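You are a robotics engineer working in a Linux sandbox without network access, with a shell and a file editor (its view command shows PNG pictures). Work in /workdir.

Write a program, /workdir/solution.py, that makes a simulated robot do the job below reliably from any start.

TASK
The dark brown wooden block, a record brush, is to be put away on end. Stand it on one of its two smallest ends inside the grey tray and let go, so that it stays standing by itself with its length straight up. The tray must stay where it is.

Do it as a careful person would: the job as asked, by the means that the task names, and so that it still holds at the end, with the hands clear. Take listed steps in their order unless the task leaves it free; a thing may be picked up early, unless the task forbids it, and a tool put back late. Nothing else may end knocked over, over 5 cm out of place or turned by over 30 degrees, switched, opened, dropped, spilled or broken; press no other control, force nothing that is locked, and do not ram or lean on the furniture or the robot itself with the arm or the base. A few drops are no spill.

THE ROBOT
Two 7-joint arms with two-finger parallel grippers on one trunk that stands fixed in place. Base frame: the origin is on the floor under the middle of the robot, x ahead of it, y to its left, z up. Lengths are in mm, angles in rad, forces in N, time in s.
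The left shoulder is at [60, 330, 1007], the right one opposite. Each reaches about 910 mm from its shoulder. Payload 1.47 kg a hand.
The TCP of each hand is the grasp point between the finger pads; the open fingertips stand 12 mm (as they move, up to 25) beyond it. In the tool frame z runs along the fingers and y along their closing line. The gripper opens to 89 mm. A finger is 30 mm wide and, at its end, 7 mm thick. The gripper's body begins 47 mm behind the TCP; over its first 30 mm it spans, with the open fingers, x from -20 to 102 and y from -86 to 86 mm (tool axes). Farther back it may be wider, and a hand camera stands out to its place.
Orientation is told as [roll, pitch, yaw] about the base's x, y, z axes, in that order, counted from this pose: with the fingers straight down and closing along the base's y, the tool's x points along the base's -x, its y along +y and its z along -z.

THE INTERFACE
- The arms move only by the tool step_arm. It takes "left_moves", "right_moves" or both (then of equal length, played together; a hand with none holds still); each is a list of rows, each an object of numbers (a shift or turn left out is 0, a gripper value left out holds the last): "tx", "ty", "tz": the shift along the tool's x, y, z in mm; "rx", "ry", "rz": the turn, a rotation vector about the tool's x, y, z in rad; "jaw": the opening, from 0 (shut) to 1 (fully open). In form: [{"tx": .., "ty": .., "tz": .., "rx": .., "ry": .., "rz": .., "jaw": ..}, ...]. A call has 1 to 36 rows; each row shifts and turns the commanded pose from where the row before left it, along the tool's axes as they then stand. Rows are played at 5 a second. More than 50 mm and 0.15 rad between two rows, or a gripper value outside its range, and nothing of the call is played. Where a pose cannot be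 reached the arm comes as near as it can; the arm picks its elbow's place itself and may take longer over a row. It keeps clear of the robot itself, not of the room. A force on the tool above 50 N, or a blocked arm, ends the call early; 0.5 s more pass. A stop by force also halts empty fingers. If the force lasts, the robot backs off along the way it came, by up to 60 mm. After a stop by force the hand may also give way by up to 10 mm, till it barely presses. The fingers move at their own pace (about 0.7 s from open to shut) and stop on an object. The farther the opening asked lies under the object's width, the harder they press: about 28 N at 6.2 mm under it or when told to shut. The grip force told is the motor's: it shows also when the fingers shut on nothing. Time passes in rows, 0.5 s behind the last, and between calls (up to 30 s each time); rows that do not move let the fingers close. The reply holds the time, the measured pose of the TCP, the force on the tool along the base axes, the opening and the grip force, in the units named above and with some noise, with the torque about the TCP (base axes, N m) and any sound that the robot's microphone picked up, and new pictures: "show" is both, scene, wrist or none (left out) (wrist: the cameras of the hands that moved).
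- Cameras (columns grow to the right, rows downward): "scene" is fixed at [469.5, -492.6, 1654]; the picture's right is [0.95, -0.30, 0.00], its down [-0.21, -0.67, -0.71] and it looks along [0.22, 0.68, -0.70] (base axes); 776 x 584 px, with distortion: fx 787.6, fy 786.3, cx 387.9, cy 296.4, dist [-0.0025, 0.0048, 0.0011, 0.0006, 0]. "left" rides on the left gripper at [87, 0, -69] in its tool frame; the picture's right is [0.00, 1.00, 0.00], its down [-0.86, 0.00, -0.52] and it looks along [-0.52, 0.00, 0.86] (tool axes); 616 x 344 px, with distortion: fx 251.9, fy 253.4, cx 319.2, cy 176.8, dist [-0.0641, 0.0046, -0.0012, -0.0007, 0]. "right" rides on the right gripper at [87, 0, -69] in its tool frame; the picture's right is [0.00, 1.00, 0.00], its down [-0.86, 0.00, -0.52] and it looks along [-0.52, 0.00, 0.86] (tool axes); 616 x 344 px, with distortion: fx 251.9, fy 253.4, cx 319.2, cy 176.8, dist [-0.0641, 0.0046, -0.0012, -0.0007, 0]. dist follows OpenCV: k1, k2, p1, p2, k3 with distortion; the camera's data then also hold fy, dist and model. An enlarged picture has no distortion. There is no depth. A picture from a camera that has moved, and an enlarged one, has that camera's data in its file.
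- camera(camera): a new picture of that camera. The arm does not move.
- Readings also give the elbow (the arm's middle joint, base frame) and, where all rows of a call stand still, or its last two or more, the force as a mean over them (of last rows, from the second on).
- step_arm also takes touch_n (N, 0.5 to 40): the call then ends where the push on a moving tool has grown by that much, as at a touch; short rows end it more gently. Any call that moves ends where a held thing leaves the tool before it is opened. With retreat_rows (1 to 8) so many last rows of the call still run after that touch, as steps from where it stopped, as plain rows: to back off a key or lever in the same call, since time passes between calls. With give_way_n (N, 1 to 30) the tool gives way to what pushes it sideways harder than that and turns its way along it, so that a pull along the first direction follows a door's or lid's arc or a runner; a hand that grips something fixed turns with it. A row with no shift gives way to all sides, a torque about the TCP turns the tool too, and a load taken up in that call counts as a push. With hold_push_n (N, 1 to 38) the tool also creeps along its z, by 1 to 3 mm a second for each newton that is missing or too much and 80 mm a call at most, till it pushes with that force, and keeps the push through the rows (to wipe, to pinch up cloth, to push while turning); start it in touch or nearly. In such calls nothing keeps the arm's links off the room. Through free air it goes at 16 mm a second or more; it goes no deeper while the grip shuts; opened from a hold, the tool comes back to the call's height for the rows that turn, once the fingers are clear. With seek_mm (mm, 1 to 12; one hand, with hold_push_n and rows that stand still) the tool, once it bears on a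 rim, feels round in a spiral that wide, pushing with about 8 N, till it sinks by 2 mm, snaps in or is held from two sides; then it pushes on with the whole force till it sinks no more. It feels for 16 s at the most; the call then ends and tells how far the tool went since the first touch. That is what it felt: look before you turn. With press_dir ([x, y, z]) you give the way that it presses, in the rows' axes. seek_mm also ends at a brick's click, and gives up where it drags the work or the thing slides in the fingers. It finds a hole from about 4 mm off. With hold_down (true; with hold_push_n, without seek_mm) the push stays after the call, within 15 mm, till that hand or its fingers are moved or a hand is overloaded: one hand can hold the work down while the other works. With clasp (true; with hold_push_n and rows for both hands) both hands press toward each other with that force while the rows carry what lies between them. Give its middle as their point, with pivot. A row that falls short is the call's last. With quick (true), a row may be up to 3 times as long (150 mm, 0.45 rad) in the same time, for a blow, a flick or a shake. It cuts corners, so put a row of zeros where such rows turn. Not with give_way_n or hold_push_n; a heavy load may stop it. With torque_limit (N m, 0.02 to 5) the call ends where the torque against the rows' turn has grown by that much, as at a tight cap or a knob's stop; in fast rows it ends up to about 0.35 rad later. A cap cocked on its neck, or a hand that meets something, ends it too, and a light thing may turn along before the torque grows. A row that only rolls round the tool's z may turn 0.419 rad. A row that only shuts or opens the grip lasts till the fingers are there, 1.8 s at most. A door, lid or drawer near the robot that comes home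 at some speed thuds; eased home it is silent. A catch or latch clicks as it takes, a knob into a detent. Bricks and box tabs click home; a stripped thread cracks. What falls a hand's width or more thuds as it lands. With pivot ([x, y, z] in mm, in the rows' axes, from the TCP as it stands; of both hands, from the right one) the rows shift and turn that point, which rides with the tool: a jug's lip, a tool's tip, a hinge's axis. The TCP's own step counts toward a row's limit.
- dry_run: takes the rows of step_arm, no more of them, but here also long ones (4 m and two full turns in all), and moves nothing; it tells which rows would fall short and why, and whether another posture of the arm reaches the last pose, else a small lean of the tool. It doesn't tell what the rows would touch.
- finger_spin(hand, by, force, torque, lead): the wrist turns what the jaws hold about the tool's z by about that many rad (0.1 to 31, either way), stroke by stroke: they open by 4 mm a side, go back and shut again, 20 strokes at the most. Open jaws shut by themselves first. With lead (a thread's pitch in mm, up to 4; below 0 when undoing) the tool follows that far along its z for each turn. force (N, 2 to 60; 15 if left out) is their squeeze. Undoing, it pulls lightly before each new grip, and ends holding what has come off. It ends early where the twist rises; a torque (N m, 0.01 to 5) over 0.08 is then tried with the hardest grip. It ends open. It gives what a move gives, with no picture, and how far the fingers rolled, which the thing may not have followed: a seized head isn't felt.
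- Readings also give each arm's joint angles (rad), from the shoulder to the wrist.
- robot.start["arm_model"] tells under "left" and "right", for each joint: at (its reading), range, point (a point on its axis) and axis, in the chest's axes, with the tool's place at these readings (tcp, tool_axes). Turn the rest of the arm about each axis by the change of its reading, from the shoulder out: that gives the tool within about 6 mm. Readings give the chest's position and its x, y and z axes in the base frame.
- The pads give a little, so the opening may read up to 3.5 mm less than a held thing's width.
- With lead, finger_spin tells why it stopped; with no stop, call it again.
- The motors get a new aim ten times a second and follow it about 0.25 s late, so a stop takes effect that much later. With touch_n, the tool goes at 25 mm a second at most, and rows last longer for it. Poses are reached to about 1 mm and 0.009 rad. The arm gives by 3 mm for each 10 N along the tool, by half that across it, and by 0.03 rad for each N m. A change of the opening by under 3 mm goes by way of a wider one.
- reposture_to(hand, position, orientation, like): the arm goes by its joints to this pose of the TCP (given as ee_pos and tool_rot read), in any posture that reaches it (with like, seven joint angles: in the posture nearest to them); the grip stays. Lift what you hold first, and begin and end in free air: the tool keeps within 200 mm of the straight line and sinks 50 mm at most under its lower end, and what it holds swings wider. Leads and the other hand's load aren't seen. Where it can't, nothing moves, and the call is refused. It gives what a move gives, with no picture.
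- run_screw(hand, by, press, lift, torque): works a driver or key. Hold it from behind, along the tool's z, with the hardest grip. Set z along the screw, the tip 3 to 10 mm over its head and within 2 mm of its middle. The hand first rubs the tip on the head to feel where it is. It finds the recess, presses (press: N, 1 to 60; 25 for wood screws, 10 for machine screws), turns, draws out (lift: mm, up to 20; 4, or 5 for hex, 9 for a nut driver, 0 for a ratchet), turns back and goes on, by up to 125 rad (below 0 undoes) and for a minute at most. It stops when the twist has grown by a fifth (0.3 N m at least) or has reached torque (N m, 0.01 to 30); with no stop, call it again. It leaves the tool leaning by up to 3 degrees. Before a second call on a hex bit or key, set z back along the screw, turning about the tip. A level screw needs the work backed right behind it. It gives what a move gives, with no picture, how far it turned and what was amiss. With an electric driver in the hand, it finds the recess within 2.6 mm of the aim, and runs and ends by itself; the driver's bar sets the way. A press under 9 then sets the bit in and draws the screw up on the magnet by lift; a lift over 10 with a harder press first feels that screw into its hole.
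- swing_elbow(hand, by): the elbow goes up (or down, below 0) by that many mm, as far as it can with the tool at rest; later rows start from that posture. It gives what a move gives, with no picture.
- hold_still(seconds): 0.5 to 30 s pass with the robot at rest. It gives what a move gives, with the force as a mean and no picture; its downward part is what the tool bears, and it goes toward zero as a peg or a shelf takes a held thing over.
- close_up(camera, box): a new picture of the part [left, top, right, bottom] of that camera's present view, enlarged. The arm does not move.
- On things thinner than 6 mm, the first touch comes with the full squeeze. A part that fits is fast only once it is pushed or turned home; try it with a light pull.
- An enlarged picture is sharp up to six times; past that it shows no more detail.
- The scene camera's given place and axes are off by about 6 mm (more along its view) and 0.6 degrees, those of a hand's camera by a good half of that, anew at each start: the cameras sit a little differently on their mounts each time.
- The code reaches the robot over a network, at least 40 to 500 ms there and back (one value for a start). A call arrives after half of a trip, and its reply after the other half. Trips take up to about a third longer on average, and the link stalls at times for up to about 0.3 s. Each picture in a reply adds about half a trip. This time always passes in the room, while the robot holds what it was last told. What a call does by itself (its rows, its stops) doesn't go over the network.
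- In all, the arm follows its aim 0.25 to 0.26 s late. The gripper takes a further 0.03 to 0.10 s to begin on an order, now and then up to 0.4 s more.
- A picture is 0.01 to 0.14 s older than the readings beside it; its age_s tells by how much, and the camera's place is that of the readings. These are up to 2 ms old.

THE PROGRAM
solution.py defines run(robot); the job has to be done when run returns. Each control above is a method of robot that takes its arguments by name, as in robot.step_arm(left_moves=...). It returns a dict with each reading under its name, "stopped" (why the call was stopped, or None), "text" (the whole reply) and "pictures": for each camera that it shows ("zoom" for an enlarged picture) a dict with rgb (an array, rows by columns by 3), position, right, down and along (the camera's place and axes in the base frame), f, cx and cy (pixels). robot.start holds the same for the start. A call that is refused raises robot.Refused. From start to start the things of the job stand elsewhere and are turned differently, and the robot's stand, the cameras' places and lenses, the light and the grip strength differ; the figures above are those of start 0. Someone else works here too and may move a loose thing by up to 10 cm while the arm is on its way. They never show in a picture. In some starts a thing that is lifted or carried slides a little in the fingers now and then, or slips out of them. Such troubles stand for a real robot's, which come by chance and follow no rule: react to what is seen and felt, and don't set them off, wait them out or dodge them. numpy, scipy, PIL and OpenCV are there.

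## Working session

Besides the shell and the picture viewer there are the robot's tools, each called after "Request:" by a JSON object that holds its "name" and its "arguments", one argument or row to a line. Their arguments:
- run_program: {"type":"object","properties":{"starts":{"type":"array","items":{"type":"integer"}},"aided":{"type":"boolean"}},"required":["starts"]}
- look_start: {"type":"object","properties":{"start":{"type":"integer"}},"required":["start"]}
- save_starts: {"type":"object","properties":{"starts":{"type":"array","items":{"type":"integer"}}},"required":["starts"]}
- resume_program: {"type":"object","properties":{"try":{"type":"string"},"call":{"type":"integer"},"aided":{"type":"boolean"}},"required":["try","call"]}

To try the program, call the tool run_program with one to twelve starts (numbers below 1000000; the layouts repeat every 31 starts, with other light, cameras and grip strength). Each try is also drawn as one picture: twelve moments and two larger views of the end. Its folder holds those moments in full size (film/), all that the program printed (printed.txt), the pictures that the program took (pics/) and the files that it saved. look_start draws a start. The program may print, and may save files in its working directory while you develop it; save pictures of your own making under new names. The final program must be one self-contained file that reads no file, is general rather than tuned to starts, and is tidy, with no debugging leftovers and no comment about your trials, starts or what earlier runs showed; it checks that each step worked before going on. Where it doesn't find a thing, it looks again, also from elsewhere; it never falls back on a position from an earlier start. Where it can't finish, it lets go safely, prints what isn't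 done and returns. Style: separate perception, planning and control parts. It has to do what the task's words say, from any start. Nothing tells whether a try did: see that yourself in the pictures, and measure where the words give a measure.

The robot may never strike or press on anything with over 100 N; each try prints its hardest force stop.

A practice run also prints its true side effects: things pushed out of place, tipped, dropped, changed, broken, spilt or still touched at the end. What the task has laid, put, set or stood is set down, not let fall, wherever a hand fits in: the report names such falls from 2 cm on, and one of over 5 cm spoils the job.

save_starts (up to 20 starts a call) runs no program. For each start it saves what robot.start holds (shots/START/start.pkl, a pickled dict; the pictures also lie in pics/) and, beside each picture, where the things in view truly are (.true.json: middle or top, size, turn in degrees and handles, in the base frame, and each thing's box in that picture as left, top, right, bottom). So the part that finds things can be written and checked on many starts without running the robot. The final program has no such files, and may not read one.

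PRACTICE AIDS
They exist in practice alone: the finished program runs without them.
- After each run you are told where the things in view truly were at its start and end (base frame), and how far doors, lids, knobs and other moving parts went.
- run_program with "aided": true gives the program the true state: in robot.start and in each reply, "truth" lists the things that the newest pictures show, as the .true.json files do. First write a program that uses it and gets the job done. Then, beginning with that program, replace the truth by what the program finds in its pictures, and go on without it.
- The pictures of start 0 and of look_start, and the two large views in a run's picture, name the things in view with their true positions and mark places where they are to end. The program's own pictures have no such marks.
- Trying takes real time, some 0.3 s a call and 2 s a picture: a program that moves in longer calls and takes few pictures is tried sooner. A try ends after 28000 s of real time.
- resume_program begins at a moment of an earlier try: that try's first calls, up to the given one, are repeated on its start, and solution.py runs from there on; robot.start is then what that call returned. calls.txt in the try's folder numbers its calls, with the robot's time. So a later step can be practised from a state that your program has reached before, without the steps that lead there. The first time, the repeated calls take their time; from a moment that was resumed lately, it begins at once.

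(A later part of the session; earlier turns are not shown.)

Request:
{"name": "run_program", "arguments": {
  "starts": [100,101,102,103,104,105,106,107,108,109,110,111]
}}

```text
start 100: the program ran to its end; ended at 112 s after 64 calls; force stops 0; side effects: none; picture: runs/022_start100/film.png
truly, at the start (base frame, mm): record brush middle [821.0, 1.0, 866.0], turned -151.0 degrees; recycling tray middle [721.0, 85.0, 865.0], turned 45.0 degrees; tape dispenser middle [410.0, 339.0, 886.0], turned -45.0 degrees; stapler arm middle [560.0, 190.0, 891.0], turned to -0.0 degrees (shut 0.0, open 9.0); stapler middle [559.0, 191.0, 866.0], turned -45.0 degrees; ink pad middle [297.0, 438.0, 856.0], turned -45.0 degrees; rubber stamp middle [223.0, 498.0, 882.0], turned -45.0 degrees; cash box left latch middle [563.0, 496.0, 907.0], turned to 0.2 degrees (shut 0.0, open 100.0); cash box right latch middle [666.0, 393.0, 907.0], turned to 0.2 degrees (shut 0.0, open 100.0)
truly, at the end (base frame, mm): record brush middle [720.0, 82.0, 906.0], turned 73.0 degrees; recycling tray middle [721.0, 85.0, 865.0], turned 45.0 degrees; stapler arm middle [560.0, 190.0, 891.0], turned to -0.0 degrees (shut 0.0, open 9.0); tape dispenser middle [410.0, 339.0, 886.0], turned -45.0 degrees; stapler middle [559.0, 191.0, 866.0], turned -45.0 degrees; ink pad middle [297.0, 438.0, 856.0], turned -45.0 degrees; cash box left latch middle [563.0, 496.0, 907.0], turned to 0.2 degrees (shut 0.0, open 100.0); rubber stamp middle [223.0, 498.0, 882.0], turned -45.0 degrees; cash box right latch middle [666.0, 393.0, 907.0], turned to 0.2 degrees (shut 0.0, open 100.0); postal scale tare button middle [445.0, 593.0, 869.0], slid to -0.0 (shut 0.0, open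 2.0); cash box lid middle [678.0, 508.0, 928.0], turned to -0.2 degrees (shut 0.0, open 100.0)
truly, parts that move: stapler arm turns from 0 (shut) to 9 (open) degrees: -0 at the start, -0 to -0 on the way, -0 at the end; cash box left latch turns from 0 (shut) to 100 (open) degrees: 0.2 at the start, 0.2 to 0.2 on the way, 0.2 at the end; cash box right latch turns from 0 (shut) to 100 (open) degrees: 0.2 at the start, 0.2 to 0.2 on the way, 0.2 at the end; postal scale tare button slides from 0 (shut) to 2 (open) mm: -0 at the start, -0 to -0 on the way, -0 at the end; cash box lid turns from 0 (shut) to 100 (open) degrees: -0.2 at the start, -0.2 to -0.2 on the way, -0.2 at the end
Done: the brush stands on end in the tray.

start 101: the program ran to its end; ended at 63 s after 34 calls; force stops 0; side effects: none; picture: runs/022_start101/film.png
truly, at the start (base frame, mm): record brush middle [792.0, -78.0, 866.0], turned -82.0 degrees; recycling tray middle [686.0, 120.0, 865.0], turned 45.0 degrees; stapler arm middle [524.0, 225.0, 891.0], turned to -0.0 degrees (shut 0.0, open 9.0); stapler middle [523.0, 226.0, 866.0], turned -45.0 degrees; tape dispenser middle [375.0, 375.0, 886.0], turned -45.0 degrees
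truly, at the end (base frame, mm): record brush middle [684.0, 119.0, 906.0], turned -158.0 degrees; recycling tray middle [686.0, 120.0, 865.0], turned 45.0 degrees; stapler arm middle [524.0, 225.0, 891.0], turned to -0.0 degrees (shut 0.0, open 9.0); stapler middle [523.0, 226.0, 866.0], turned -45.0 degrees; cash box right latch middle [631.0, 429.0, 907.0], turned to 0.2 degrees (shut 0.0, open 100.0); tape dispenser middle [375.0, 375.0, 886.0], turned -45.0 degrees
truly, parts that move: stapler arm turns from 0 (shut) to 9 (open) degrees: -0 at the start, -0 to -0 on the way, -0 at the end; cash box right latch turns from 0 (shut) to 100 (open) degrees: 0.2 at the start, 0.2 to 0.2 on the way, 0.2 at the end; cash box lid turns from 0 (shut) to 100 (open) degrees: -0.2 at the start, -0.2 to -0.2 on the way, -0.2 at the end; cash box left latch turns from 0 (shut) to 100 (open) degrees: 0.2 at the start, 0.2 to 0.2 on the way, 0.2 at the end
Done: the brush stands on end in the tray.

start 102: the program ran to its end; ended at 116 s after 52 calls; force stops 0; side effects: none; picture: runs/022_start102/film.png
truly, at the start (base frame, mm): record brush middle [790.0, 6.0, 866.0], turned -3.0 degrees; recycling tray middle [686.0, 120.0, 865.0], turned 45.0 degrees; stapler arm middle [524.0, 225.0, 891.0], turned to -0.0 degrees (shut 0.0, open 9.0); tape dispenser middle [375.0, 375.0, 886.0], turned -45.0 degrees; stapler middle [523.0, 226.0, 866.0], turned -45.0 degrees; ink pad middle [262.0, 474.0, 856.0], turned -45.0 degrees; cash box right latch middle [631.0, 429.0, 907.0], turned to 0.2 degrees (shut 0.0, open 100.0); cash box left latch middle [528.0, 531.0, 907.0], turned to 0.2 degrees (shut 0.0, open 100.0)
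truly, at the end (base frame, mm): record brush middle [684.0, 122.0, 906.0], turned 131.0 degrees; recycling tray middle [686.0, 120.0, 865.0], turned 45.0 degrees; stapler arm middle [524.0, 225.0, 891.0], turned to -0.0 degrees (shut 0.0, open 9.0); stapler middle [523.0, 226.0, 866.0], turned -45.0 degrees; cash box right latch middle [631.0, 429.0, 907.0], turned to 0.2 degrees (shut 0.0, open 100.0); tape dispenser middle [375.0, 375.0, 886.0], turned -45.0 degrees; cash box lid middle [643.0, 544.0, 928.0], turned to -0.2 degrees (shut 0.0, open 100.0); cash box left latch middle [528.0, 531.0, 907.0], turned to 0.2 degrees (shut 0.0, open 100.0); cash box middle [630.0, 531.0, 879.0], turned -45.0 degrees
truly, parts that move: stapler arm turns from 0 (shut) to 9 (open) degrees: -0 at the start, -0 to -0 on the way, -0 at the end; cash box right latch turns from 0 (shut) to 100 (open) degrees: 0.2 at the start, 0.2 to 0.2 on the way, 0.2 at the end; cash box left latch turns from 0 (shut) to 100 (open) degrees: 0.2 at the start, 0.2 to 0.2 on the way, 0.2 at the end; cash box lid turns from 0 (shut) to 100 (open) degrees: -0.2 at the start, -0.2 to -0.2 on the way, -0.2 at the end
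Done: the brush stands on end in the tray.

start 103: the program ran to its end; ended at 61 s after 35 calls; force stops 0; side effects: none; picture: runs/022_start103/film.png
truly, at the start (base frame, mm): record brush middle [870.0, 27.0, 866.0], turned 81.0 degrees; recycling tray middle [721.0, 155.0, 865.0], turned 45.0 degrees; stapler arm middle [560.0, 261.0, 891.0], turned to -0.0 degrees (shut 0.0, open 9.0); stapler middle [559.0, 262.0, 866.0], turned -45.0 degrees; tape dispenser middle [410.0, 410.0, 886.0], turned -45.0 degrees; ink pad middle [297.0, 509.0, 856.0], turned -45.0 degrees
truly, at the end (base frame, mm): record brush middle [700.0, 141.0, 906.0], turned -133.0 degrees; recycling tray middle [721.0, 155.0, 865.0], turned 45.0 degrees; stapler arm middle [560.0, 261.0, 891.0], turned to -0.0 degrees (shut 0.0, open 9.0); stapler middle [559.0, 262.0, 866.0], turned -45.0 degrees; tape dispenser middle [410.0, 410.0, 886.0], turned -45.0 degrees; ink pad middle [297.0, 509.0, 856.0], turned -45.0 degrees; cash box right latch middle [666.0, 464.0, 907.0], turned to 0.2 degrees (shut 0.0, open 100.0); cash box left latch middle [563.0, 567.0, 907.0], turned to 0.2 degrees (shut 0.0, open 100.0); rubber stamp middle [223.0, 569.0, 882.0], turned -45.0 degrees
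truly, parts that move: stapler arm turns from 0 (shut) to 9 (open) degrees: -0 at the start, -0 to -0 on the way, -0 at the end; cash box right latch turns from 0 (shut) to 100 (open) degrees: 0.2 at the start, 0.2 to 0.2 on the way, 0.2 at the end; cash box left latch turns from 0 (shut) to 100 (open) degrees: 0.2 at the start, 0.2 to 0.2 on the way, 0.2 at the end; cash box lid turns from 0 (shut) to 100 (open) degrees: -0.2 at the start, -0.2 to -0.2 on the way, -0.2 at the end
Done: the brush stands on end in the tray.

start 104: the program ran to its end; ended at 70 s after 35 calls; force stops 0; side effects: none; picture: runs/022_start104/film.png
truly, at the start (base frame, mm): record brush middle [879.0, -1.0, 866.0], turned 92.0 degrees; recycling tray middle [686.0, 120.0, 865.0], turned 45.0 degrees; stapler arm middle [524.0, 225.0, 891.0], turned to -0.0 degrees (shut 0.0, open 9.0); stapler middle [523.0, 226.0, 866.0], turned -45.0 degrees; tape dispenser middle [375.0, 375.0, 886.0], turned -45.0 degrees
truly, at the end (base frame, mm): record brush middle [685.0, 123.0, 906.0], turned -154.0 degrees; recycling tray middle [686.0, 120.0, 865.0], turned 45.0 degrees; stapler arm middle [524.0, 225.0, 891.0], turned to -0.0 degrees (shut 0.0, open 9.0); stapler middle [523.0, 226.0, 866.0], turned -45.0 degrees; tape dispenser middle [375.0, 375.0, 886.0], turned -45.0 degrees; ink pad middle [262.0, 474.0, 856.0], turned -45.0 degrees; cash box right latch middle [631.0, 429.0, 907.0], turned to 0.2 degrees (shut 0.0, open 100.0); cash box left latch middle [528.0, 531.0, 907.0], turned to 0.2 degrees (shut 0.0, open 100.0); cash box lid middle [643.0, 543.0, 928.0], turned to -0.2 degrees (shut 0.0, open 100.0); postal scale tare button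 middle [410.0, 629.0, 869.0], slid to -0.0 (shut 0.0, open 2.0)
truly, parts that move: stapler arm turns from 0 (shut) to 9 (open) degrees: -0 at the start, -0 to -0 on the way, -0 at the end; cash box right latch turns from 0 (shut) to 100 (open) degrees: 0.2 at the start, 0.2 to 0.2 on the way, 0.2 at the end; cash box left latch turns from 0 (shut) to 100 (open) degrees: 0.2 at the start, 0.2 to 0.2 on the way, 0.2 at the end; cash box lid turns from 0 (shut) to 100 (open) degrees: -0.2 at the start, -0.2 to -0.2 on the way, -0.2 at the end; postal scale tare button slides from 0 (shut) to 2 (open) mm: -0 at the start, -0 to -0 on the way, -0 at the end
Done: the brush stands on end in the tray.

start 105: the program ran to its end; ended at 68 s after 34 calls; force stops 0; side effects: none; picture: runs/022_start105/film.png
truly, at the start (base frame, mm): record brush middle [846.0, -77.0, 866.0], turned 104.0 degrees; recycling tray middle [686.0, 120.0, 865.0], turned 45.0 degrees; stapler arm middle [524.0, 225.0, 891.0], turned to -0.0 degrees (shut 0.0, open 9.0); stapler middle [523.0, 226.0, 866.0], turned -45.0 degrees; tape dispenser middle [375.0, 375.0, 886.0], turned -45.0 degrees; ink pad middle [262.0, 474.0, 856.0], turned -45.0 degrees; cash box right latch middle [631.0, 429.0, 907.0], turned to 0.2 degrees (shut 0.0, open 100.0)
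truly, at the end (base frame, mm): record brush middle [686.0, 119.0, 906.0], turned 21.0 degrees; recycling tray middle [686.0, 120.0, 865.0], turned 45.0 degrees; stapler arm middle [524.0, 225.0, 891.0], turned to -0.0 degrees (shut 0.0, open 9.0); stapler middle [523.0, 226.0, 866.0], turned -45.0 degrees; cash box right latch middle [631.0, 429.0, 907.0], turned to 0.2 degrees (shut 0.0, open 100.0); tape dispenser middle [375.0, 375.0, 886.0], turned -45.0 degrees
truly, parts that move: stapler arm turns from 0 (shut) to 9 (open) degrees: -0 at the start, -0 to -0 on the way, -0 at the end; cash box right latch turns from 0 (shut) to 100 (open) degrees: 0.2 at the start, 0.2 to 0.2 on the way, 0.2 at the end; cash box lid turns from 0 (shut) to 100 (open) degrees: -0.2 at the start, -0.2 to -0.2 on the way, -0.2 at the end; cash box left latch turns from 0 (shut) to 100 (open) degrees: 0.2 at the start, 0.2 to 0.2 on the way, 0.2 at the end
Done: the brush stands on end in the tray.

start 106: the program ran to its end; ended at 244 s after 109 calls; force stops 1, the hardest at 54 N; side effects: pressed on door frame with the arm or base; picture: runs/022_start106/film.png
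truly, at the start (base frame, mm): record brush middle [684.0, -296.0, 866.0], turned -13.0 degrees; recycling tray middle [670.0, 0.0, 865.0], turned 0.0 degrees; stapler arm middle [630.0, 189.0, 891.0], turned to -0.0 degrees (shut 0.0, open 9.0); stapler middle [630.0, 190.0, 866.0], turned -90.0 degrees
truly, at the end (base frame, mm): record brush middle [684.0, -296.0, 866.0], turned -13.0 degrees; recycling tray middle [670.0, 0.0, 865.0], turned 0.0 degrees; stapler arm middle [630.0, 189.0, 891.0], turned to -0.0 degrees (shut 0.0, open 9.0); stapler middle [630.0, 190.0, 866.0], turned -90.0 degrees; tape dispenser middle [630.0, 400.0, 886.0], turned -90.0 degrees
truly, parts that move: stapler arm turns from 0 (shut) to 9 (open) degrees: -0 at the start, -0 to -0 on the way, -0 at the end
Trying again: it found no way there; nothing moved
Trying again: a change of posture was stopped (right hand): the force on the tool passed its limit at 54 N (the readings are from after the stop); the commanded pose is now the measured one
Trying again: it found no way there; nothing moved
Trying again: it found no way there; nothing moved
Trying again: it found no way there; nothing moved
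Trying again: a change of posture was stopped (right hand): the arm was blocked (forearm on something outside); the commanded pose is now the measured one
Not done: the brush does not stand in the tray, because something unseen is in the arm's way.

start 107: the program ran to its end; ended at 201 s after 102 calls; force stops 0; side effects: none; picture: runs/022_start107/film.png
truly, at the start (base frame, mm): record brush middle [806.0, 1.0, 866.0], turned -156.0 degrees; recycling tray middle [651.0, 156.0, 865.0], turned 45.0 degrees; stapler arm middle [489.0, 261.0, 891.0], turned to -0.0 degrees (shut 0.0, open 9.0); stapler middle [488.0, 262.0, 866.0], turned -45.0 degrees; tape dispenser middle [339.0, 410.0, 886.0], turned -45.0 degrees; cash box right latch middle [595.0, 464.0, 907.0], turned to 0.2 degrees (shut 0.0, open 100.0); ink pad middle [226.0, 509.0, 856.0], turned -45.0 degrees
truly, at the end (base frame, mm): record brush middle [648.0, 158.0, 906.0], turned 79.0 degrees; recycling tray middle [648.0, 159.0, 865.0], turned 44.0 degrees; stapler arm middle [489.0, 261.0, 891.0], turned to -0.0 degrees (shut 0.0, open 9.0); stapler middle [488.0, 262.0, 866.0], turned -45.0 degrees; tape dispenser middle [339.0, 410.0, 886.0], turned -45.0 degrees; cash box right latch middle [595.0, 464.0, 907.0], turned to 0.2 degrees (shut 0.0, open 100.0); cash box left latch middle [493.0, 567.0, 907.0], turned to 0.2 degrees (shut 0.0, open 100.0); ink pad middle [226.0, 509.0, 856.0], turned -45.0 degrees; cash box lid middle [607.0, 579.0, 928.0], turned to -0.2 degrees (shut 0.0, open 100.0); rubber stamp middle [152.0, 569.0, 882.0], turned -45.0 degrees
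truly, parts that move: stapler arm turns from 0 (shut) to 9 (open) degrees: -0 at the start, -0 to -0 on the way, -0 at the end; cash box right latch turns from 0 (shut) to 100 (open) degrees: 0.2 at the start, 0.2 to 0.2 on the way, 0.2 at the end; cash box left latch turns from 0 (shut) to 100 (open) degrees: 0.2 at the start, 0.2 to 0.2 on the way, 0.2 at the end; cash box lid turns from 0 (shut) to 100 (open) degrees: -0.2 at the start, -0.2 to -0.2 on the way, -0.2 at the end
Trying again: a move was stopped in row 13 (right hand): the held thing left the tool; the commanded pose is now the measured one
Trying again: the brush has slipped out of the hand
Done: the brush stands on end in the tray.

start 108: the program ran to its end; ended at 181 s after 102 calls; force stops 0; side effects: none; picture: runs/022_start108/film.png
truly, at the start (base frame, mm): record brush middle [927.0, 102.0, 866.0], turned -177.0 degrees; recycling tray middle [651.0, 155.0, 865.0], turned 45.0 degrees; stapler arm middle [489.0, 261.0, 891.0], turned to -0.0 degrees (shut 0.0, open 9.0); stapler middle [488.0, 262.0, 866.0], turned -45.0 degrees; tape dispenser middle [339.0, 410.0, 886.0], turned -45.0 degrees
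truly, at the end (base frame, mm): record brush middle [648.0, 156.0, 906.0], turned 91.0 degrees; recycling tray middle [650.0, 156.0, 865.0], turned 45.0 degrees; stapler arm middle [489.0, 261.0, 891.0], turned to -0.0 degrees (shut 0.0, open 9.0); stapler middle [488.0, 262.0, 866.0], turned -45.0 degrees; cash box right latch middle [595.0, 464.0, 907.0], turned to 0.2 degrees (shut 0.0, open 100.0); cassette box middle [814.0, 422.0, 1354.0], turned -45.0 degrees; cassette box middle [797.0, 432.0, 1354.0], turned -45.0 degrees; cassette box middle [785.0, 447.0, 1354.0], turned -45.0 degrees; cassette box middle [773.0, 462.0, 1354.0], turned -45.0 degrees; cassette box middle [757.0, 473.0, 1354.0], turned -45.0 degrees
truly, parts that move: stapler arm turns from 0 (shut) to 9 (open) degrees: -0 at the start, -0 to -0 on the way, -0 at the end; cash box right latch turns from 0 (shut) to 100 (open) degrees: 0.2 at the start, 0.2 to 0.2 on the way, 0.2 at the end; cash box lid turns from 0 (shut) to 100 (open) degrees: -0.2 at the start, -0.2 to -0.2 on the way, -0.2 at the end; cash box left latch turns from 0 (shut) to 100 (open) degrees: 0.2 at the start, 0.2 to 0.2 on the way, 0.2 at the end
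Trying again: a move was stopped in row 10 (left hand): the held thing left the tool; the commanded pose is now the measured one
Trying again: a move was stopped in row 14 (left hand): the held thing left the tool; the commanded pose is now the measured one
Trying again: a move was stopped in row 7 (left hand): the held thing left the tool; the commanded pose is now the measured one
Done: the brush stands on end in the tray.

start 109: the program ran to its end; ended at 71 s after 34 calls; force stops 0; side effects: none; picture: runs/022_start109/film.png
truly, at the start (base frame, mm): record brush middle [849.0, 17.0, 866.0], turned -170.0 degrees; recycling tray middle [686.0, 120.0, 865.0], turned 45.0 degrees; stapler arm middle [524.0, 225.0, 891.0], turned to -0.0 degrees (shut 0.0, open 9.0); tape dispenser middle [375.0, 375.0, 886.0], turned -45.0 degrees; stapler middle [523.0, 226.0, 866.0], turned -45.0 degrees; ink pad middle [262.0, 474.0, 856.0], turned -45.0 degrees
truly, at the end (base frame, mm): record brush middle [689.0, 121.0, 906.0], turned 75.0 degrees; recycling tray middle [686.0, 120.0, 865.0], turned 45.0 degrees; stapler arm middle [524.0, 225.0, 891.0], turned to -0.0 degrees (shut 0.0, open 9.0); tape dispenser middle [375.0, 375.0, 886.0], turned -45.0 degrees; stapler middle [523.0, 226.0, 866.0], turned -45.0 degrees; ink pad middle [262.0, 474.0, 856.0], turned -45.0 degrees; cash box right latch middle [631.0, 429.0, 907.0], turned to 0.2 degrees (shut 0.0, open 100.0); cash box left latch middle [528.0, 531.0, 907.0], turned to 0.2 degrees (shut 0.0, open 100.0); rubber stamp middle [187.0, 534.0, 882.0], turned -45.0 degrees; cash box lid middle [643.0, 544.0, 928.0], turned to -0.2 degrees (shut 0.0, open 100.0); postal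 scale tare button middle [409.0, 629.0, 869.0], slid to -0.0 (shut 0.0, open 2.0)
truly, parts that move: stapler arm turns from 0 (shut) to 9 (open) degrees: -0 at the start, -0 to -0 on the way, -0 at the end; cash box right latch turns from 0 (shut) to 100 (open) degrees: 0.2 at the start, 0.2 to 0.2 on the way, 0.2 at the end; cash box left latch turns from 0 (shut) to 100 (open) degrees: 0.2 at the start, 0.2 to 0.2 on the way, 0.2 at the end; cash box lid turns from 0 (shut) to 100 (open) degrees: -0.2 at the start, -0.2 to -0.2 on the way, -0.2 at the end; postal scale tare button slides from 0 (shut) to 2 (open) mm: -0 at the start, -0 to -0 on the way, -0 at the end
Done: the brush stands on end in the tray.

start 110: the program ran to its end; ended at 267 s after 136 calls; force stops 0; side effects: none; picture: runs/022_start110/film.png
truly, at the start (base frame, mm): record brush middle [817.0, -15.0, 866.0], turned -85.0 degrees; recycling tray middle [757.0, 120.0, 865.0], turned 45.0 degrees; stapler arm middle [595.0, 225.0, 891.0], turned to -0.0 degrees (shut 0.0, open 9.0); tape dispenser middle [446.0, 375.0, 886.0], turned -45.0 degrees; stapler middle [594.0, 226.0, 866.0], turned -45.0 degrees; ink pad middle [332.0, 474.0, 856.0], turned -45.0 degrees
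truly, at the end (base frame, mm): record brush middle [750.0, 124.0, 906.0], turned -136.0 degrees; recycling tray middle [751.0, 126.0, 865.0], turned 44.0 degrees; stapler arm middle [595.0, 225.0, 891.0], turned to -0.0 degrees (shut 0.0, open 9.0); stapler middle [594.0, 226.0, 866.0], turned -45.0 degrees; tape dispenser middle [446.0, 375.0, 886.0], turned -45.0 degrees; ink pad middle [332.0, 474.0, 856.0], turned -45.0 degrees; cash box right latch middle [701.0, 429.0, 907.0], turned to 0.2 degrees (shut 0.0, open 100.0); rubber stamp middle [258.0, 534.0, 882.0], turned -45.0 degrees; cash box left latch middle [599.0, 531.0, 907.0], turned to 0.2 degrees (shut 0.0, open 100.0)
truly, parts that move: stapler arm turns from 0 (shut) to 9 (open) degrees: -0 at the start, -0 to -0 on the way, -0 at the end; cash box left latch turns from 0 (shut) to 100 (open) degrees: 0.2 at the start, 0.2 to 0.2 on the way, 0.2 at the end; cash box right latch turns from 0 (shut) to 100 (open) degrees: 0.2 at the start, 0.2 to 0.2 on the way, 0.2 at the end; cash box lid turns from 0 (shut) to 100 (open) degrees: -0.2 at the start, -0.2 to -0.2 on the way, -0.2 at the end
Trying again: no way was found to carry the brush
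Trying again: a move was stopped in row 19 (right hand): the held thing left the tool; the commanded pose is now the measured one
Done: the brush stands on end in the tray.

start 111: the program ran to its end; ended at 66 s after 35 calls; force stops 0; side effects: none; picture: runs/022_start111/film.png
truly, at the start (base frame, mm): record brush middle [847.0, 61.0, 866.0], turned -105.0 degrees; recycling tray middle [686.0, 120.0, 865.0], turned 45.0 degrees; stapler arm middle [524.0, 225.0, 891.0], turned to -0.0 degrees (shut 0.0, open 9.0); tape dispenser middle [375.0, 375.0, 886.0], turned -45.0 degrees; stapler middle [523.0, 226.0, 866.0], turned -45.0 degrees; ink pad middle [262.0, 474.0, 856.0], turned -45.0 degrees; cash box right latch middle [631.0, 429.0, 907.0], turned to 0.2 degrees (shut 0.0, open 100.0)
truly, at the end (base frame, mm): record brush middle [687.0, 122.0, 906.0], turned 6.0 degrees; recycling tray middle [686.0, 120.0, 865.0], turned 45.0 degrees; stapler arm middle [524.0, 225.0, 891.0], turned to -0.0 degrees (shut 0.0, open 9.0); stapler middle [523.0, 226.0, 866.0], turned -45.0 degrees; tape dispenser middle [375.0, 375.0, 886.0], turned -45.0 degrees; cash box right latch middle [631.0, 429.0, 907.0], turned to 0.2 degrees (shut 0.0, open 100.0); ink pad middle [262.0, 474.0, 856.0], turned -45.0 degrees; cash box left latch middle [528.0, 531.0, 907.0], turned to 0.2 degrees (shut 0.0, open 100.0); rubber stamp middle [187.0, 534.0, 882.0], turned -45.0 degrees; cash box lid middle [643.0, 544.0, 928.0], turned to -0.2 degrees (shut 0.0, open 100.0); postal scale tare button middle [409.0, 629.0, 869.0], slid to -0.0 (shut 0.0, open 2.0)
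truly, parts that move: stapler arm turns from 0 (shut) to 9 (open) degrees: -0 at the start, -0 to -0 on the way, -0 at the end; cash box right latch turns from 0 (shut) to 100 (open) degrees: 0.2 at the start, 0.2 to 0.2 on the way, 0.2 at the end; cash box left latch turns from 0 (shut) to 100 (open) degrees: 0.2 at the start, 0.2 to 0.2 on the way, 0.2 at the end; cash box lid turns from 0 (shut) to 100 (open) degrees: -0.2 at the start, -0.2 to -0.2 on the way, -0.2 at the end; postal scale tare button slides from 0 (shut) to 2 (open) mm: -0 at the start, -0 to -0 on the way, -0 at the end
Done: the brush stands on end in the tray.
```

```bash
cd /workdir && ls runs | tail -20 && ls runs/022_start106 runs/022_start106/pics && cat runs/022_start106/printed.txt && cat runs/022_start106/calls.txt
```

```text
017_start28
018_start10
018_start2
018_start22
018_start29
018_start30
018_start4
022_start100
022_start101
022_start102
022_start103
022_start104
022_start105
022_start106
022_start107
022_start108
022_start109
022_start110
022_start111
x22
runs/022_start106:
calls.txt
film
film.png
pics
printed.txt
solution.py

runs/022_start106/pics:
000_left.json
000_left.png
000_right.json
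000_right.png
000_scene.json
000_scene.png
007_scene.json
007_scene.png
008_left.json
008_left.png
009_right.json
009_right.png
013_scene.json
013_scene.png
014_left.json
014_left.png
015_right.json
015_right.png
019_scene.json
019_scene.png
020_left.json
020_left.png
021_right.json
021_right.png
025_scene.json
025_scene.png
026_left.json
026_left.png
027_right.json
027_right.png
031_scene.json
031_scene.png
032_left.json
032_left.png
033_right.json
033_right.png
037_scene.json
037_scene.png
038_left.json
038_left.png
039_right.json
039_right.png
043_scene.json
043_scene.png
044_left.json
044_left.png
045_right.json
045_right.png
048_scene.json
048_scene.png
049_left.json
049_left.png
050_right.json
050_right.png
054_scene.json
054_scene.png
055_left.json
055_left.png
056_right.json
056_right.png
060_scene.json
060_scene.png
061_left.json
061_left.png
062_right.json
062_right.png
066_scene.json
066_scene.png
067_left.json
067_left.png
068_right.json
068_right.png
071_scene.json
071_scene.png
072_left.json
072_left.png
073_right.json
073_right.png
078_scene.json
078_scene.png
079_left.json
079_left.png
080_right.json
080_right.png
084_scene.json
084_scene.png
085_left.json
085_left.png
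086_right.json
086_right.png
090_scene.json
090_scene.png
091_left.json
091_left.png
092_right.json
092_right.png
095_scene.json
095_scene.png
096_left.json
096_left.png
097_right.json
097_right.png
100_scene.json
100_scene.png
101_left.json
101_left.png
102_right.json
102_right.png
104_scene.json
104_scene.png
105_left.json
105_left.png
106_right.json
106_right.png
109_scene.json
109_scene.png
110_left.json
110_left.png
111_right.json
111_right.png
113_scene.json
113_scene.png
114_left.json
114_left.png
115_right.json
115_right.png
118_scene.json
118_scene.png
119_left.json
119_left.png
120_right.json
120_right.png
122_scene.json
122_scene.png
123_left.json
123_left.png
124_right.json
124_right.png
Trying again: it found no way there; nothing moved
Trying again: a change of posture was stopped (right hand): the force on the tool passed its limit at 54 N (the readings are from after the stop); the commanded pose is now the measured one
Trying again: it found no way there; nothing moved
Trying again: it found no way there; nothing moved
Trying again: it found no way there; nothing moved
Trying again: a change of posture was stopped (right hand): the arm was blocked (forearm on something outside); the commanded pose is now the measured one
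Not done: the brush does not stand in the tray, because something unseen is in the arm's way.
1 9.5 s reposture_to
2 11.0 s step_arm
3 16.3 s reposture_to
4 17.9 s step_arm
5 18.2 s camera
6 19.0 s camera
7 19.6 s camera
8 26.5 s step_arm
9 28.1 s step_arm
10 28.6 s camera
11 29.3 s camera
12 29.9 s camera
13 40.1 s step_arm
14 41.8 s step_arm
15 42.3 s camera
16 42.9 s camera
17 43.4 s camera
18 52.0 s step_arm
19 53.8 s step_arm
20 54.1 s camera
21 54.7 s camera
22 55.2 s camera
23 63.3 s step_arm
24 65.0 s step_arm
25 65.4 s camera
26 66.0 s camera
27 66.6 s camera
28 74.2 s step_arm
29 75.9 s step_arm
30 76.3 s camera
31 77.0 s camera
32 77.5 s camera
33 85.3 s step_arm
34 87.0 s step_arm
35 87.4 s camera
36 88.0 s camera
37 88.6 s camera
38 93.4 s camera
39 94.0 s camera
40 94.6 s camera
41 102.7 s step_arm
42 104.4 s step_arm
43 104.9 s camera
44 105.5 s camera
45 106.1 s camera
46 114.9 s reposture_to
47 116.4 s step_arm
48 116.9 s camera
49 117.5 s camera
50 118.1 s camera
51 128.9 s step_arm
52 132.1 s step_arm
53 132.6 s camera
54 133.3 s camera
55 133.9 s camera
56 140.5 s reposture_to
57 140.8 s camera
58 141.4 s camera
59 142.1 s camera
60 149.3 s step_arm
61 150.7 s step_arm
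62 152.3 s step_arm
63 152.8 s camera
64 153.3 s camera
65 153.9 s camera
66 161.0 s step_arm
67 162.6 s step_arm
68 163.1 s camera
69 163.6 s camera
70 164.2 s camera
71 171.5 s step_arm
72 173.0 s step_arm
73 173.5 s camera
74 174.2 s camera
75 174.9 s camera
76 181.8 s step_arm
77 182.6 s camera
78 183.2 s camera
79 183.8 s camera
80 190.2 s step_arm
81 191.8 s step_arm
82 192.2 s camera
83 192.7 s camera
84 193.3 s camera
85 198.7 s camera
86 199.2 s camera
87 200.0 s camera
88 205.8 s step_arm
89 207.3 s step_arm
90 207.8 s camera
91 208.4 s camera
92 209.0 s camera
93 213.4 s camera
94 214.0 s camera
95 214.6 s camera
96 221.1 s step_arm
97 222.7 s step_arm
98 223.2 s camera
99 223.7 s camera
100 224.3 s camera
101 231.6 s reposture_to
102 232.1 s camera
103 232.7 s camera
104 233.2 s camera
105 243.3 s reposture_to
```

```bash
cd /workdir && cat src/5_control.py
```

```text
# =============================================================================================
# Control
# =============================================================================================

class Setback(Exception):
    """A step did not work; the job may go on from a fresh look."""


class Impasse(Exception):
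    """The job cannot be finished."""


def rows_along(poses):
    """The rows of step_arm that lead from each pose to the next."""
    steps = np.linalg.inv(poses[:-1]) @ poses[1:]
    numbers = np.c_[steps[:, :3, 3], rotvec_of(steps[:, :3, :3])].round(5).tolist()
    return [dict(zip(("tx", "ty", "tz", "rx", "ry", "rz"), row)) for row in numbers]


def same_place(a, b):
    """Whether two poses of the brush agree, whichever end and side they count from."""
    return np.linalg.norm(a[:3, 3] - b[:3, 3]) < 8.0 and abs(a[:3, 0] @ b[:3, 0]) > np.cos(0.12)


class Body:
    """The robot's controls in terms of poses; it keeps the newest readings."""

    def __init__(self, robot):
        self.robot = robot
        self.readings = dict(robot.start)
        self.knocks = 0

    def tool(self, hand):
        return tool_pose(self.readings, hand)

    def joints(self, hand):
        return np.array(self.readings[f"{hand}_joint angles"])

    def opening(self, hand):
        return self.readings[f"{hand}_grip_width"]

    def _play(self, hand, rows, **options):
        """Play rows; the reason is returned if they were stopped."""
        for first in range(0, len(rows), 36):
            reply = self.robot.step_arm(**{f"{hand}_moves": rows[first:first + 36]}, **options)
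            self.readings.update(reply)
            if reply["stopped"]:
                return reply["stopped"]
        return None

    def _rows(self, hand, poses, step, angle):
        tool = self.tool(hand)
        return rows_along(np.concatenate([tool[None], subdivide([tool, *poses], step, angle)]))

    def can_follow(self, hand, poses):
        """Whether the arm, by its own account, would reach all of the poses."""
        rows = self._rows(hand, poses, 150.0, 0.45)
        return "fall short" not in self.robot.dry_run(**{f"{hand}_moves": rows})["text"]

    def move(self, hand, poses, step=20.0):
        """Go through the poses and come to rest at the last."""
        stopped = self._play(hand, self._rows(hand, poses, step, 0.14) + [{"tz": 0.0}] * 2)
        if stopped:
            self.knocks += "left the tool" not in stopped
            raise Setback(f"a move was {stopped}")
        if gap_between(self.tool(hand), poses[-1])[0] > 8.0:
            raise Setback("the arm fell short of a pose")

    def feel_along(self, hand, poses, step, force=3.0):
        """Go through the poses in short steps; True if a touch ended the way."""
        return self._play(hand, self._rows(hand, poses, step, 0.05), touch_n=force) is not None

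    def wipe(self, hand, offset, push=4.0):
        """Shift the hand by a level offset while it keeps pressing down."""
        tool = self.tool(hand)
        rows = [{"tz": 0.0}] * 3 + self._rows(hand, [shifted(tool, offset)], 4.0, 0.05)
        self._play(hand, rows, hold_push_n=push, press_dir=(-UP @ tool[:3, :3]).tolist())

    def set_jaws(self, hand, opening):
        """Open or shut the fingers gently."""
        start, end = max(self.opening(hand), HOLDING), max(opening, HOLDING - 8.0)
        stages = np.linspace(start, end, int(abs(end - start) / 8.0) + 2)[1:]
        rows = [{"jaw": min(1.0, width / JAW_SPAN)} for width in (*stages, opening)]
        self._play(hand, rows + [{"tz": 0.0}])

    def reposture(self, hand, tool, joints):
        """Go through free air to a tool pose, in about the given posture."""
        orientation = Rotation.from_matrix(tool[:3, :3] @ TOOL_AT_ZERO).as_euler("xyz")
        reply = self.robot.reposture_to(hand=hand, position=tool[:3, 3].tolist(),
                                        orientation=orientation.tolist(), like=joints.tolist())
        self.readings.update(reply)
        if reply["stopped"]:
            self.knocks += 1
            raise Setback(f"a change of posture was {reply['stopped']}")
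        self.move(hand, [tool])

    def pictures(self, cameras):
        return {camera: self.robot.camera(camera=camera)["pictures"][camera] for camera in cameras}

    def close_up(self, camera, box):
        return {camera: self.robot.close_up(camera=camera, box=box)["pictures"]["zoom"]}


class Job:
    """Finds the brush, picks it up, stands it in the tray and checks each of these steps."""

    ATTEMPTS = 25
    KNOCKS = 3

    def __init__(self, robot):
        self.robot, self.body = robot, Body(robot)
        self.arms = {hand: ArmModel(robot.start, hand) for hand in HANDS}
        self.eyes = Eyes(self.arms)
        self.planner = Planner(self.arms, self.eyes)
        self.hands = []    # the hands that stand free to work at the tray
        self.hand = None   # the one that is at work
        self.brush = None  # the brush's pose when it was last seen at rest
        self.hold = None   # its pose in the tool frame while it is held
        self.trail = []    # the way that it has been carried since it last had support

    def do(self):
        """Return once the brush is seen to stand in the tray, with the hand clear of it."""
        self.survey()
        for attempt in range(self.ATTEMPTS):
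            try:
                if attempt > 0:
                    self.let_go()
                    self.find_brush(everywhere=True)
                self.pick_up()
                if self.put_down():
                    self.let_go()
                    if self.stands_in_tray():
                        return
            except (Setback, self.robot.Refused) as setback:
                if self.body.knocks >= self.KNOCKS:
                    raise Impasse("something unseen is in the arm's way") from setback
                print(f"Trying again: {setback}")
        raise Impasse("it did not work in many attempts")

    # ----- looking -----

    def look(self, cameras):
        """New views from the cameras; they also serve to keep track of the tray."""
        views = self.eyes.views(self.body.pictures(cameras), self.body.readings)
        load = [] if self.hold is None else [(self.body.tool(self.hand) @ self.hold, BRUSH_HALF)]
        if self.eyes.tray is not None and not self.eyes.track_tray(views, load):
            others = [camera for camera in ("scene", *self.hands) if camera not in cameras]
            more = self.eyes.views(self.body.pictures(others), self.body.readings)
            self.eyes.relocate_tray(views + more, load)
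        return views

    def survey(self):
        """Find the tray, the hands that stand free to work at it, the brush and the clutter."""
        views = self.eyes.views(self.robot.start["pictures"], self.body.readings)
        for pan in (0.0, 0.4, -0.8, None):
            if self.eyes.locate_tray(views):
                break
            if pan is None:
                raise Impasse("the tray was not found")
            for hand in HANDS:
                tool = self.body.tool(hand)
                self.body.move(hand, [pose(headed(pan) @ tool[:3, :3], tool[:3, 3] + 25.0 * UP)])
            views = self.look(("scene", *HANDS))
        for hand in HANDS:
            ends = np.array([self.body.tool(hand)[:3, 3], self.eyes.tray[:3, 3]])
            if np.ptp(bearing(self.arms[hand].shoulder, ends)) < np.radians(50):
                self.hands.append(hand)
        self.hands = self.hands or [self.nearest_hand(self.eyes.tray[:3, 3], HANDS)]
        views = [view for view in views if view.camera in ("scene", *self.hands)]
        self.brush = find_brush(views, self.eyes.tray)
        self.eyes.desk.add(views, self.eyes.tray, self.brush)
        if self.brush is None:
            self.search()

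    def find_brush(self, everywhere=False):
        """Find the brush anew: with the working hand's camera, with all, or from elsewhere."""
        if self.hand is not None and not everywhere:
            views = self.look([self.hand])
            brush = find_brush(views, self.eyes.tray, self.brush)
            if brush is not None:
                self.brush = self.eyes.gauge_level(views[0], brush)
                return
        if not self.spot_brush():
            self.search()

    def spot_brush(self):
        """Look for the brush with all cameras, and bring the map of the desk up to date."""
        views = self.look(("scene", *self.hands))
        brush = find_brush(views, self.eyes.tray, self.brush)
        self.eyes.desk.add(views, self.eyes.tray, brush)
        if brush is not None:
            self.brush = brush
        return brush is not None

    def search(self):
        """Look down on the brush's last place and on places all round the tray."""
        around = [[0, 0, 0], [0, -200, 0], [0, 200, 0], [200, 0, 0], [-200, 0, 0]]
        places = [] if self.brush is None else [self.brush[:3, 3]]
        for place in places + list(to_world(self.eyes.tray, np.array(around, float))):
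            hand = self.nearest_hand(place, self.hands)
            self.take_over(hand, *self.planner.lookout(hand, place))
            if self.spot_brush():
                return
        raise Impasse("the brush was not found")

    def holding(self):
        return self.hold is not None and self.body.opening(self.hand) > HOLDING - 10.0

    def hold_has_changed(self, cameras=()):
        """See how the brush sits in the fingers now; True if it has slid or turned there."""
        if not self.holding():
            raise Setback("the brush has slipped out of the hand")
        tool, view = self.body.tool(self.hand), self.look([self.hand, *cameras])[0]
        rough = find_held_brush(view, tool, self.hold)
        if rough is None:
            return False
        picture = self.body.close_up(self.hand, free_end_box(view, rough))
        close_view = self.eyes.views(picture, self.body.readings)[0]
        earlier, self.hold = self.hold, refine_hold(view, close_view, tool, rough, self.hold)
        distance, angle = gap_between(earlier, self.hold)
        return distance > 10.0 or angle > 0.01

    def stands_in_tray(self):
        """Look whether the brush stands straight up within the tray's walls."""
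        self.find_brush(everywhere=True)
        corners = to_world(self.brush, CORNERS * BRUSH_HALF)
        return abs(self.brush[2, 0]) > 0.995 and in_tray(self.eyes.tray, corners, TRAY_WALL).all()

    # ----- getting into place -----

    def nearest_hand(self, point, hands):
        return min(hands, key=lambda hand: np.linalg.norm(point - self.arms[hand].shoulder))

    def rise(self, hand):
        """Bring a hand up to where it can swing freely."""
        tool = self.body.tool(hand)
        rise = self.planner.desk_height + 190.0 - tool[2, 3]
        if rise > 10.0:
            inward = -headed(bearing(self.arms[hand].shoulder, tool[:3, 3]))[:, 0]
            self.body.move(hand, [shifted(tool, min(rise, HOVER) * UP),
                                  shifted(tool, rise * UP + 40.0 * inward)], step=30.0)

    def park(self, hand):
        """Rest a hand in front of its own shoulder, its camera turned towards the tray."""
        arm, start = self.arms[hand], tool_pose(self.robot.start, hand)
        ahead = headed(np.copysign(0.17, -arm.shoulder[1]))[:2, 0]
        place = np.r_[arm.shoulder[:2] + 320.0 * ahead, self.planner.desk_height + 280.0]
        tool = pose(headed(bearing(place, self.eyes.tray[:3, 3]) / 2) @ start[:3, :3], place)
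        if gap_between(self.body.tool(hand), tool)[0] > 20.0:
            self.rise(hand)
            joints, _ = arm.solve(tool[None], self.robot.start[f"{hand}_joint angles"])
            self.body.reposture(hand, tool, joints[0])

    def take_over(self, hand, tool, joints):
        """Make this the working hand and bring it to a high pose, the other out of its way."""
        for other in self.hands:
            if other != hand:
                self.park(other)
        self.hand = hand
        self.rise(hand)
        self.body.reposture(hand, tool, joints)

    # ----- picking up -----

    def pick_up(self):
        """Close in on the brush, looking and planning anew after every move, and grip it."""
        for _ in range(12):
            grasp = self.choose_grasp()
            if not self.hover_over(grasp):
                continue
            if grasp.draw is not None:
                self.drag(grasp)
            elif self.straddle(grasp):
                return self.pinch(grasp)
        raise Setback("the hand did not get round the brush")

    def choose_grasp(self):
        """The best pinch, else a way to draw the brush nearer, else the same after another look."""
        for _ in range(3):
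            scene = self.brush, self.hands, self.hand, self.body.tool(self.hand or self.hands[0])
            grasp = self.planner.grasp(*scene) or self.planner.drag(*scene)
            if grasp is not None:
                return grasp
            self.search()
        raise Impasse("it lies where no hand can get at it")

    def hover_over(self, grasp):
        """Go towards the place over a grasp; True if the last look was taken from about there."""
        tool, hover = self.body.tool(grasp.hand), shifted(grasp.tool, HOVER * UP)
        if grasp.hand != self.hand or not self.planner.can_glide(
                grasp, tool, self.body.joints(self.hand), self.brush):
            lookout, joints = self.planner.lookout(grasp.hand, hover[:3, 3], hover[:3, :3])
            if np.all(np.less(gap_between(tool, lookout), (15.0, 0.05))):
                self.planner.failed.append(grasp.tool)
            self.take_over(grasp.hand, lookout, joints)
            self.find_brush(everywhere=True)
            return False
        if abs(self.body.opening(self.hand) - grasp.opening) > 2.0:
            self.body.set_jaws(self.hand, grasp.opening)
        if self.body.feel_along(self.hand, [hover], 5.0, force=5.0):
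            self.planner.failed.append(grasp.tool)
            self.body.move(self.hand, [tool], step=10.0)
            self.find_brush(everywhere=True)
            return False
        self.body.move(self.hand, [hover])
        distance, angle = gap_between(tool, hover)
        if distance > 12.0 or angle > 0.15:
            self.find_brush()
            return False
        return True

    def drag(self, grasp):
        """Press the shut fingertips lightly on the brush and draw it along."""
        before = self.brush
        self.body.set_jaws(self.hand, 0.0)
        touched = self.body.feel_along(self.hand, [shifted(grasp.tool, -9.0 * UP)], 2.0)
        tool = self.body.tool(self.hand)
        if touched and tool[2, 3] - grasp.tool[2, 3] < 9.0:
            self.body.wipe(self.hand, grasp.draw)
            self.brush = shifted(before, grasp.draw)
        tool = self.body.tool(self.hand)
        rise = HOVER + max(0.0, grasp.tool[2, 3] - tool[2, 3])
        self.body.move(self.hand, [shifted(tool, rise * UP)], step=10.0)
        self.body.set_jaws(self.hand, JAW_SPAN)
        self.find_brush()
        if same_place(self.brush, before):
            self.planner.failed.append(grasp.tool)

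    def straddle(self, grasp):
        """Lower the fingers round the brush; False if it turns out not to lie between them."""
        touched = self.body.feel_along(self.hand, [grasp.tool], 3.0)
        tool = self.body.tool(self.hand)
        if not touched or tool[2, 3] - grasp.tool[2, 3] < 9.0:
            self.body.move(self.hand, [shifted(tool, FLOOR_GAP * UP) if touched else grasp.tool])
            seen = find_brush(self.look([self.hand]), self.eyes.tray, self.brush)
            if seen is None or same_place(seen, self.brush):
                return True
        self.planner.failed.append(grasp.tool)
        self.body.move(self.hand, [shifted(grasp.tool, HOVER * UP)], step=10.0)
        self.find_brush()
        return False

    def pinch(self, grasp):
        """Shut the fingers, and check by their opening that they hold the brush."""
        self.body.set_jaws(self.hand, 0.0)
        width = self.body.opening(self.hand)
        if not HOLDING - 7.0 < width < HOLDING + 4.0:
            self.planner.failed.append(grasp.tool)
            self.body.set_jaws(self.hand, grasp.opening)
            raise Setback(f"the fingers stopped {width:.0f} mm apart, not flat on the brush")
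        self.hold, self.trail = grasp.hold, []

    # ----- putting down -----

    def put_down(self):
        """Stand the brush in the tray, or else lay it down for a better grip; True if it stands."""
        for _ in range(10):
            carry = self.choose_carry()
            if self.carry_along(carry) and self.lower():
                return carry.upright
        raise Setback("the brush does not keep still in the fingers")

    def choose_carry(self):
        """The best planned carry that the arm can follow."""
        for carry in self.planner.carries(self.hand, self.body.tool(self.hand),
                                          self.body.joints(self.hand), self.hold):
            if self.body.can_follow(self.hand, [*carry.path, carry.goal]):
                return carry
        raise Setback("no way was found to carry the brush")

    def carry_along(self, carry):
        """Lift the brush and bring it over its goal; False if the brush or the tray has shifted."""
        tray = self.eyes.tray
        for leg in (carry.path[:1], carry.path[1:]):
            tool = self.body.tool(self.hand)
            distance, angle = gap_between(tool, leg[-1])
            if distance > 2.0 or angle > 0.015:
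                self.trail = [*(self.trail or [shifted(tool, -10.0 * UP)]), *leg]
                self.body.move(self.hand, leg)
                if self.hold_has_changed(["scene"]) or gap_between(tray, self.eyes.tray)[0] > 12.0:
                    return False
        return True

    def lower(self):
        """Bring the held brush down till something bears it; False if that comes amiss."""
        tool = self.body.tool(self.hand)
        corners = to_world(tool @ self.hold, CORNERS * BRUSH_HALF)
        drop = (corners[:, 2] - ground(self.eyes.tray, corners)).min()
        near, beyond = shifted(tool, (8.0 - drop) * UP), shifted(tool, (-20.0 - drop) * UP)
        touched = drop > 12.0 and self.body.feel_along(self.hand, [near], 4.0)
        if not (touched or self.body.feel_along(self.hand, [beyond], 1.0)):
            raise Setback("the brush met no support")
        early = self.body.tool(self.hand)[2, 3] - (tool[2, 3] - drop)
        if self.hold_has_changed() or early > 18.0:
            return False
        self.trail = []
        return True

    def let_go(self):
        """Open the fingers and draw the hand back and up; a load goes back to its support first."""
        if self.hand is None:
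            return
        if self.holding():
            if self.trail:
                self.body.feel_along(self.hand, self.trail[::-1], 3.0)
            self.brush = self.body.tool(self.hand) @ self.hold
            self.body.set_jaws(self.hand, RELEASED)
        self.hold, tool = None, self.body.tool(self.hand)
        if tool[2, 3] < self.planner.desk_height + 140.0:
            back = shifted(tool, -60.0 * tool[:3, 2])
            self.body.move(self.hand, [back, shifted(back, 35.0 * (UP - tool[:3, 2]))], step=12.0)
        if self.body.opening(self.hand) < HOLDING:
            self.body.set_jaws(self.hand, JAW_SPAN)


def run(robot):
    """Do the job, or else let go safely and tell what is not done."""
    job = Job(robot)
    try:
        job.do()
        print("Done: the brush stands on end in the tray.")
    except (Impasse, Setback, robot.Refused) as reason:
        print(f"Not done: the brush does not stand in the tray, because {reason}.")
        try:
            job.let_go()
        except (Setback, robot.Refused) as trouble:
            print(f"The hand could not be drawn clear: {trouble}")
```

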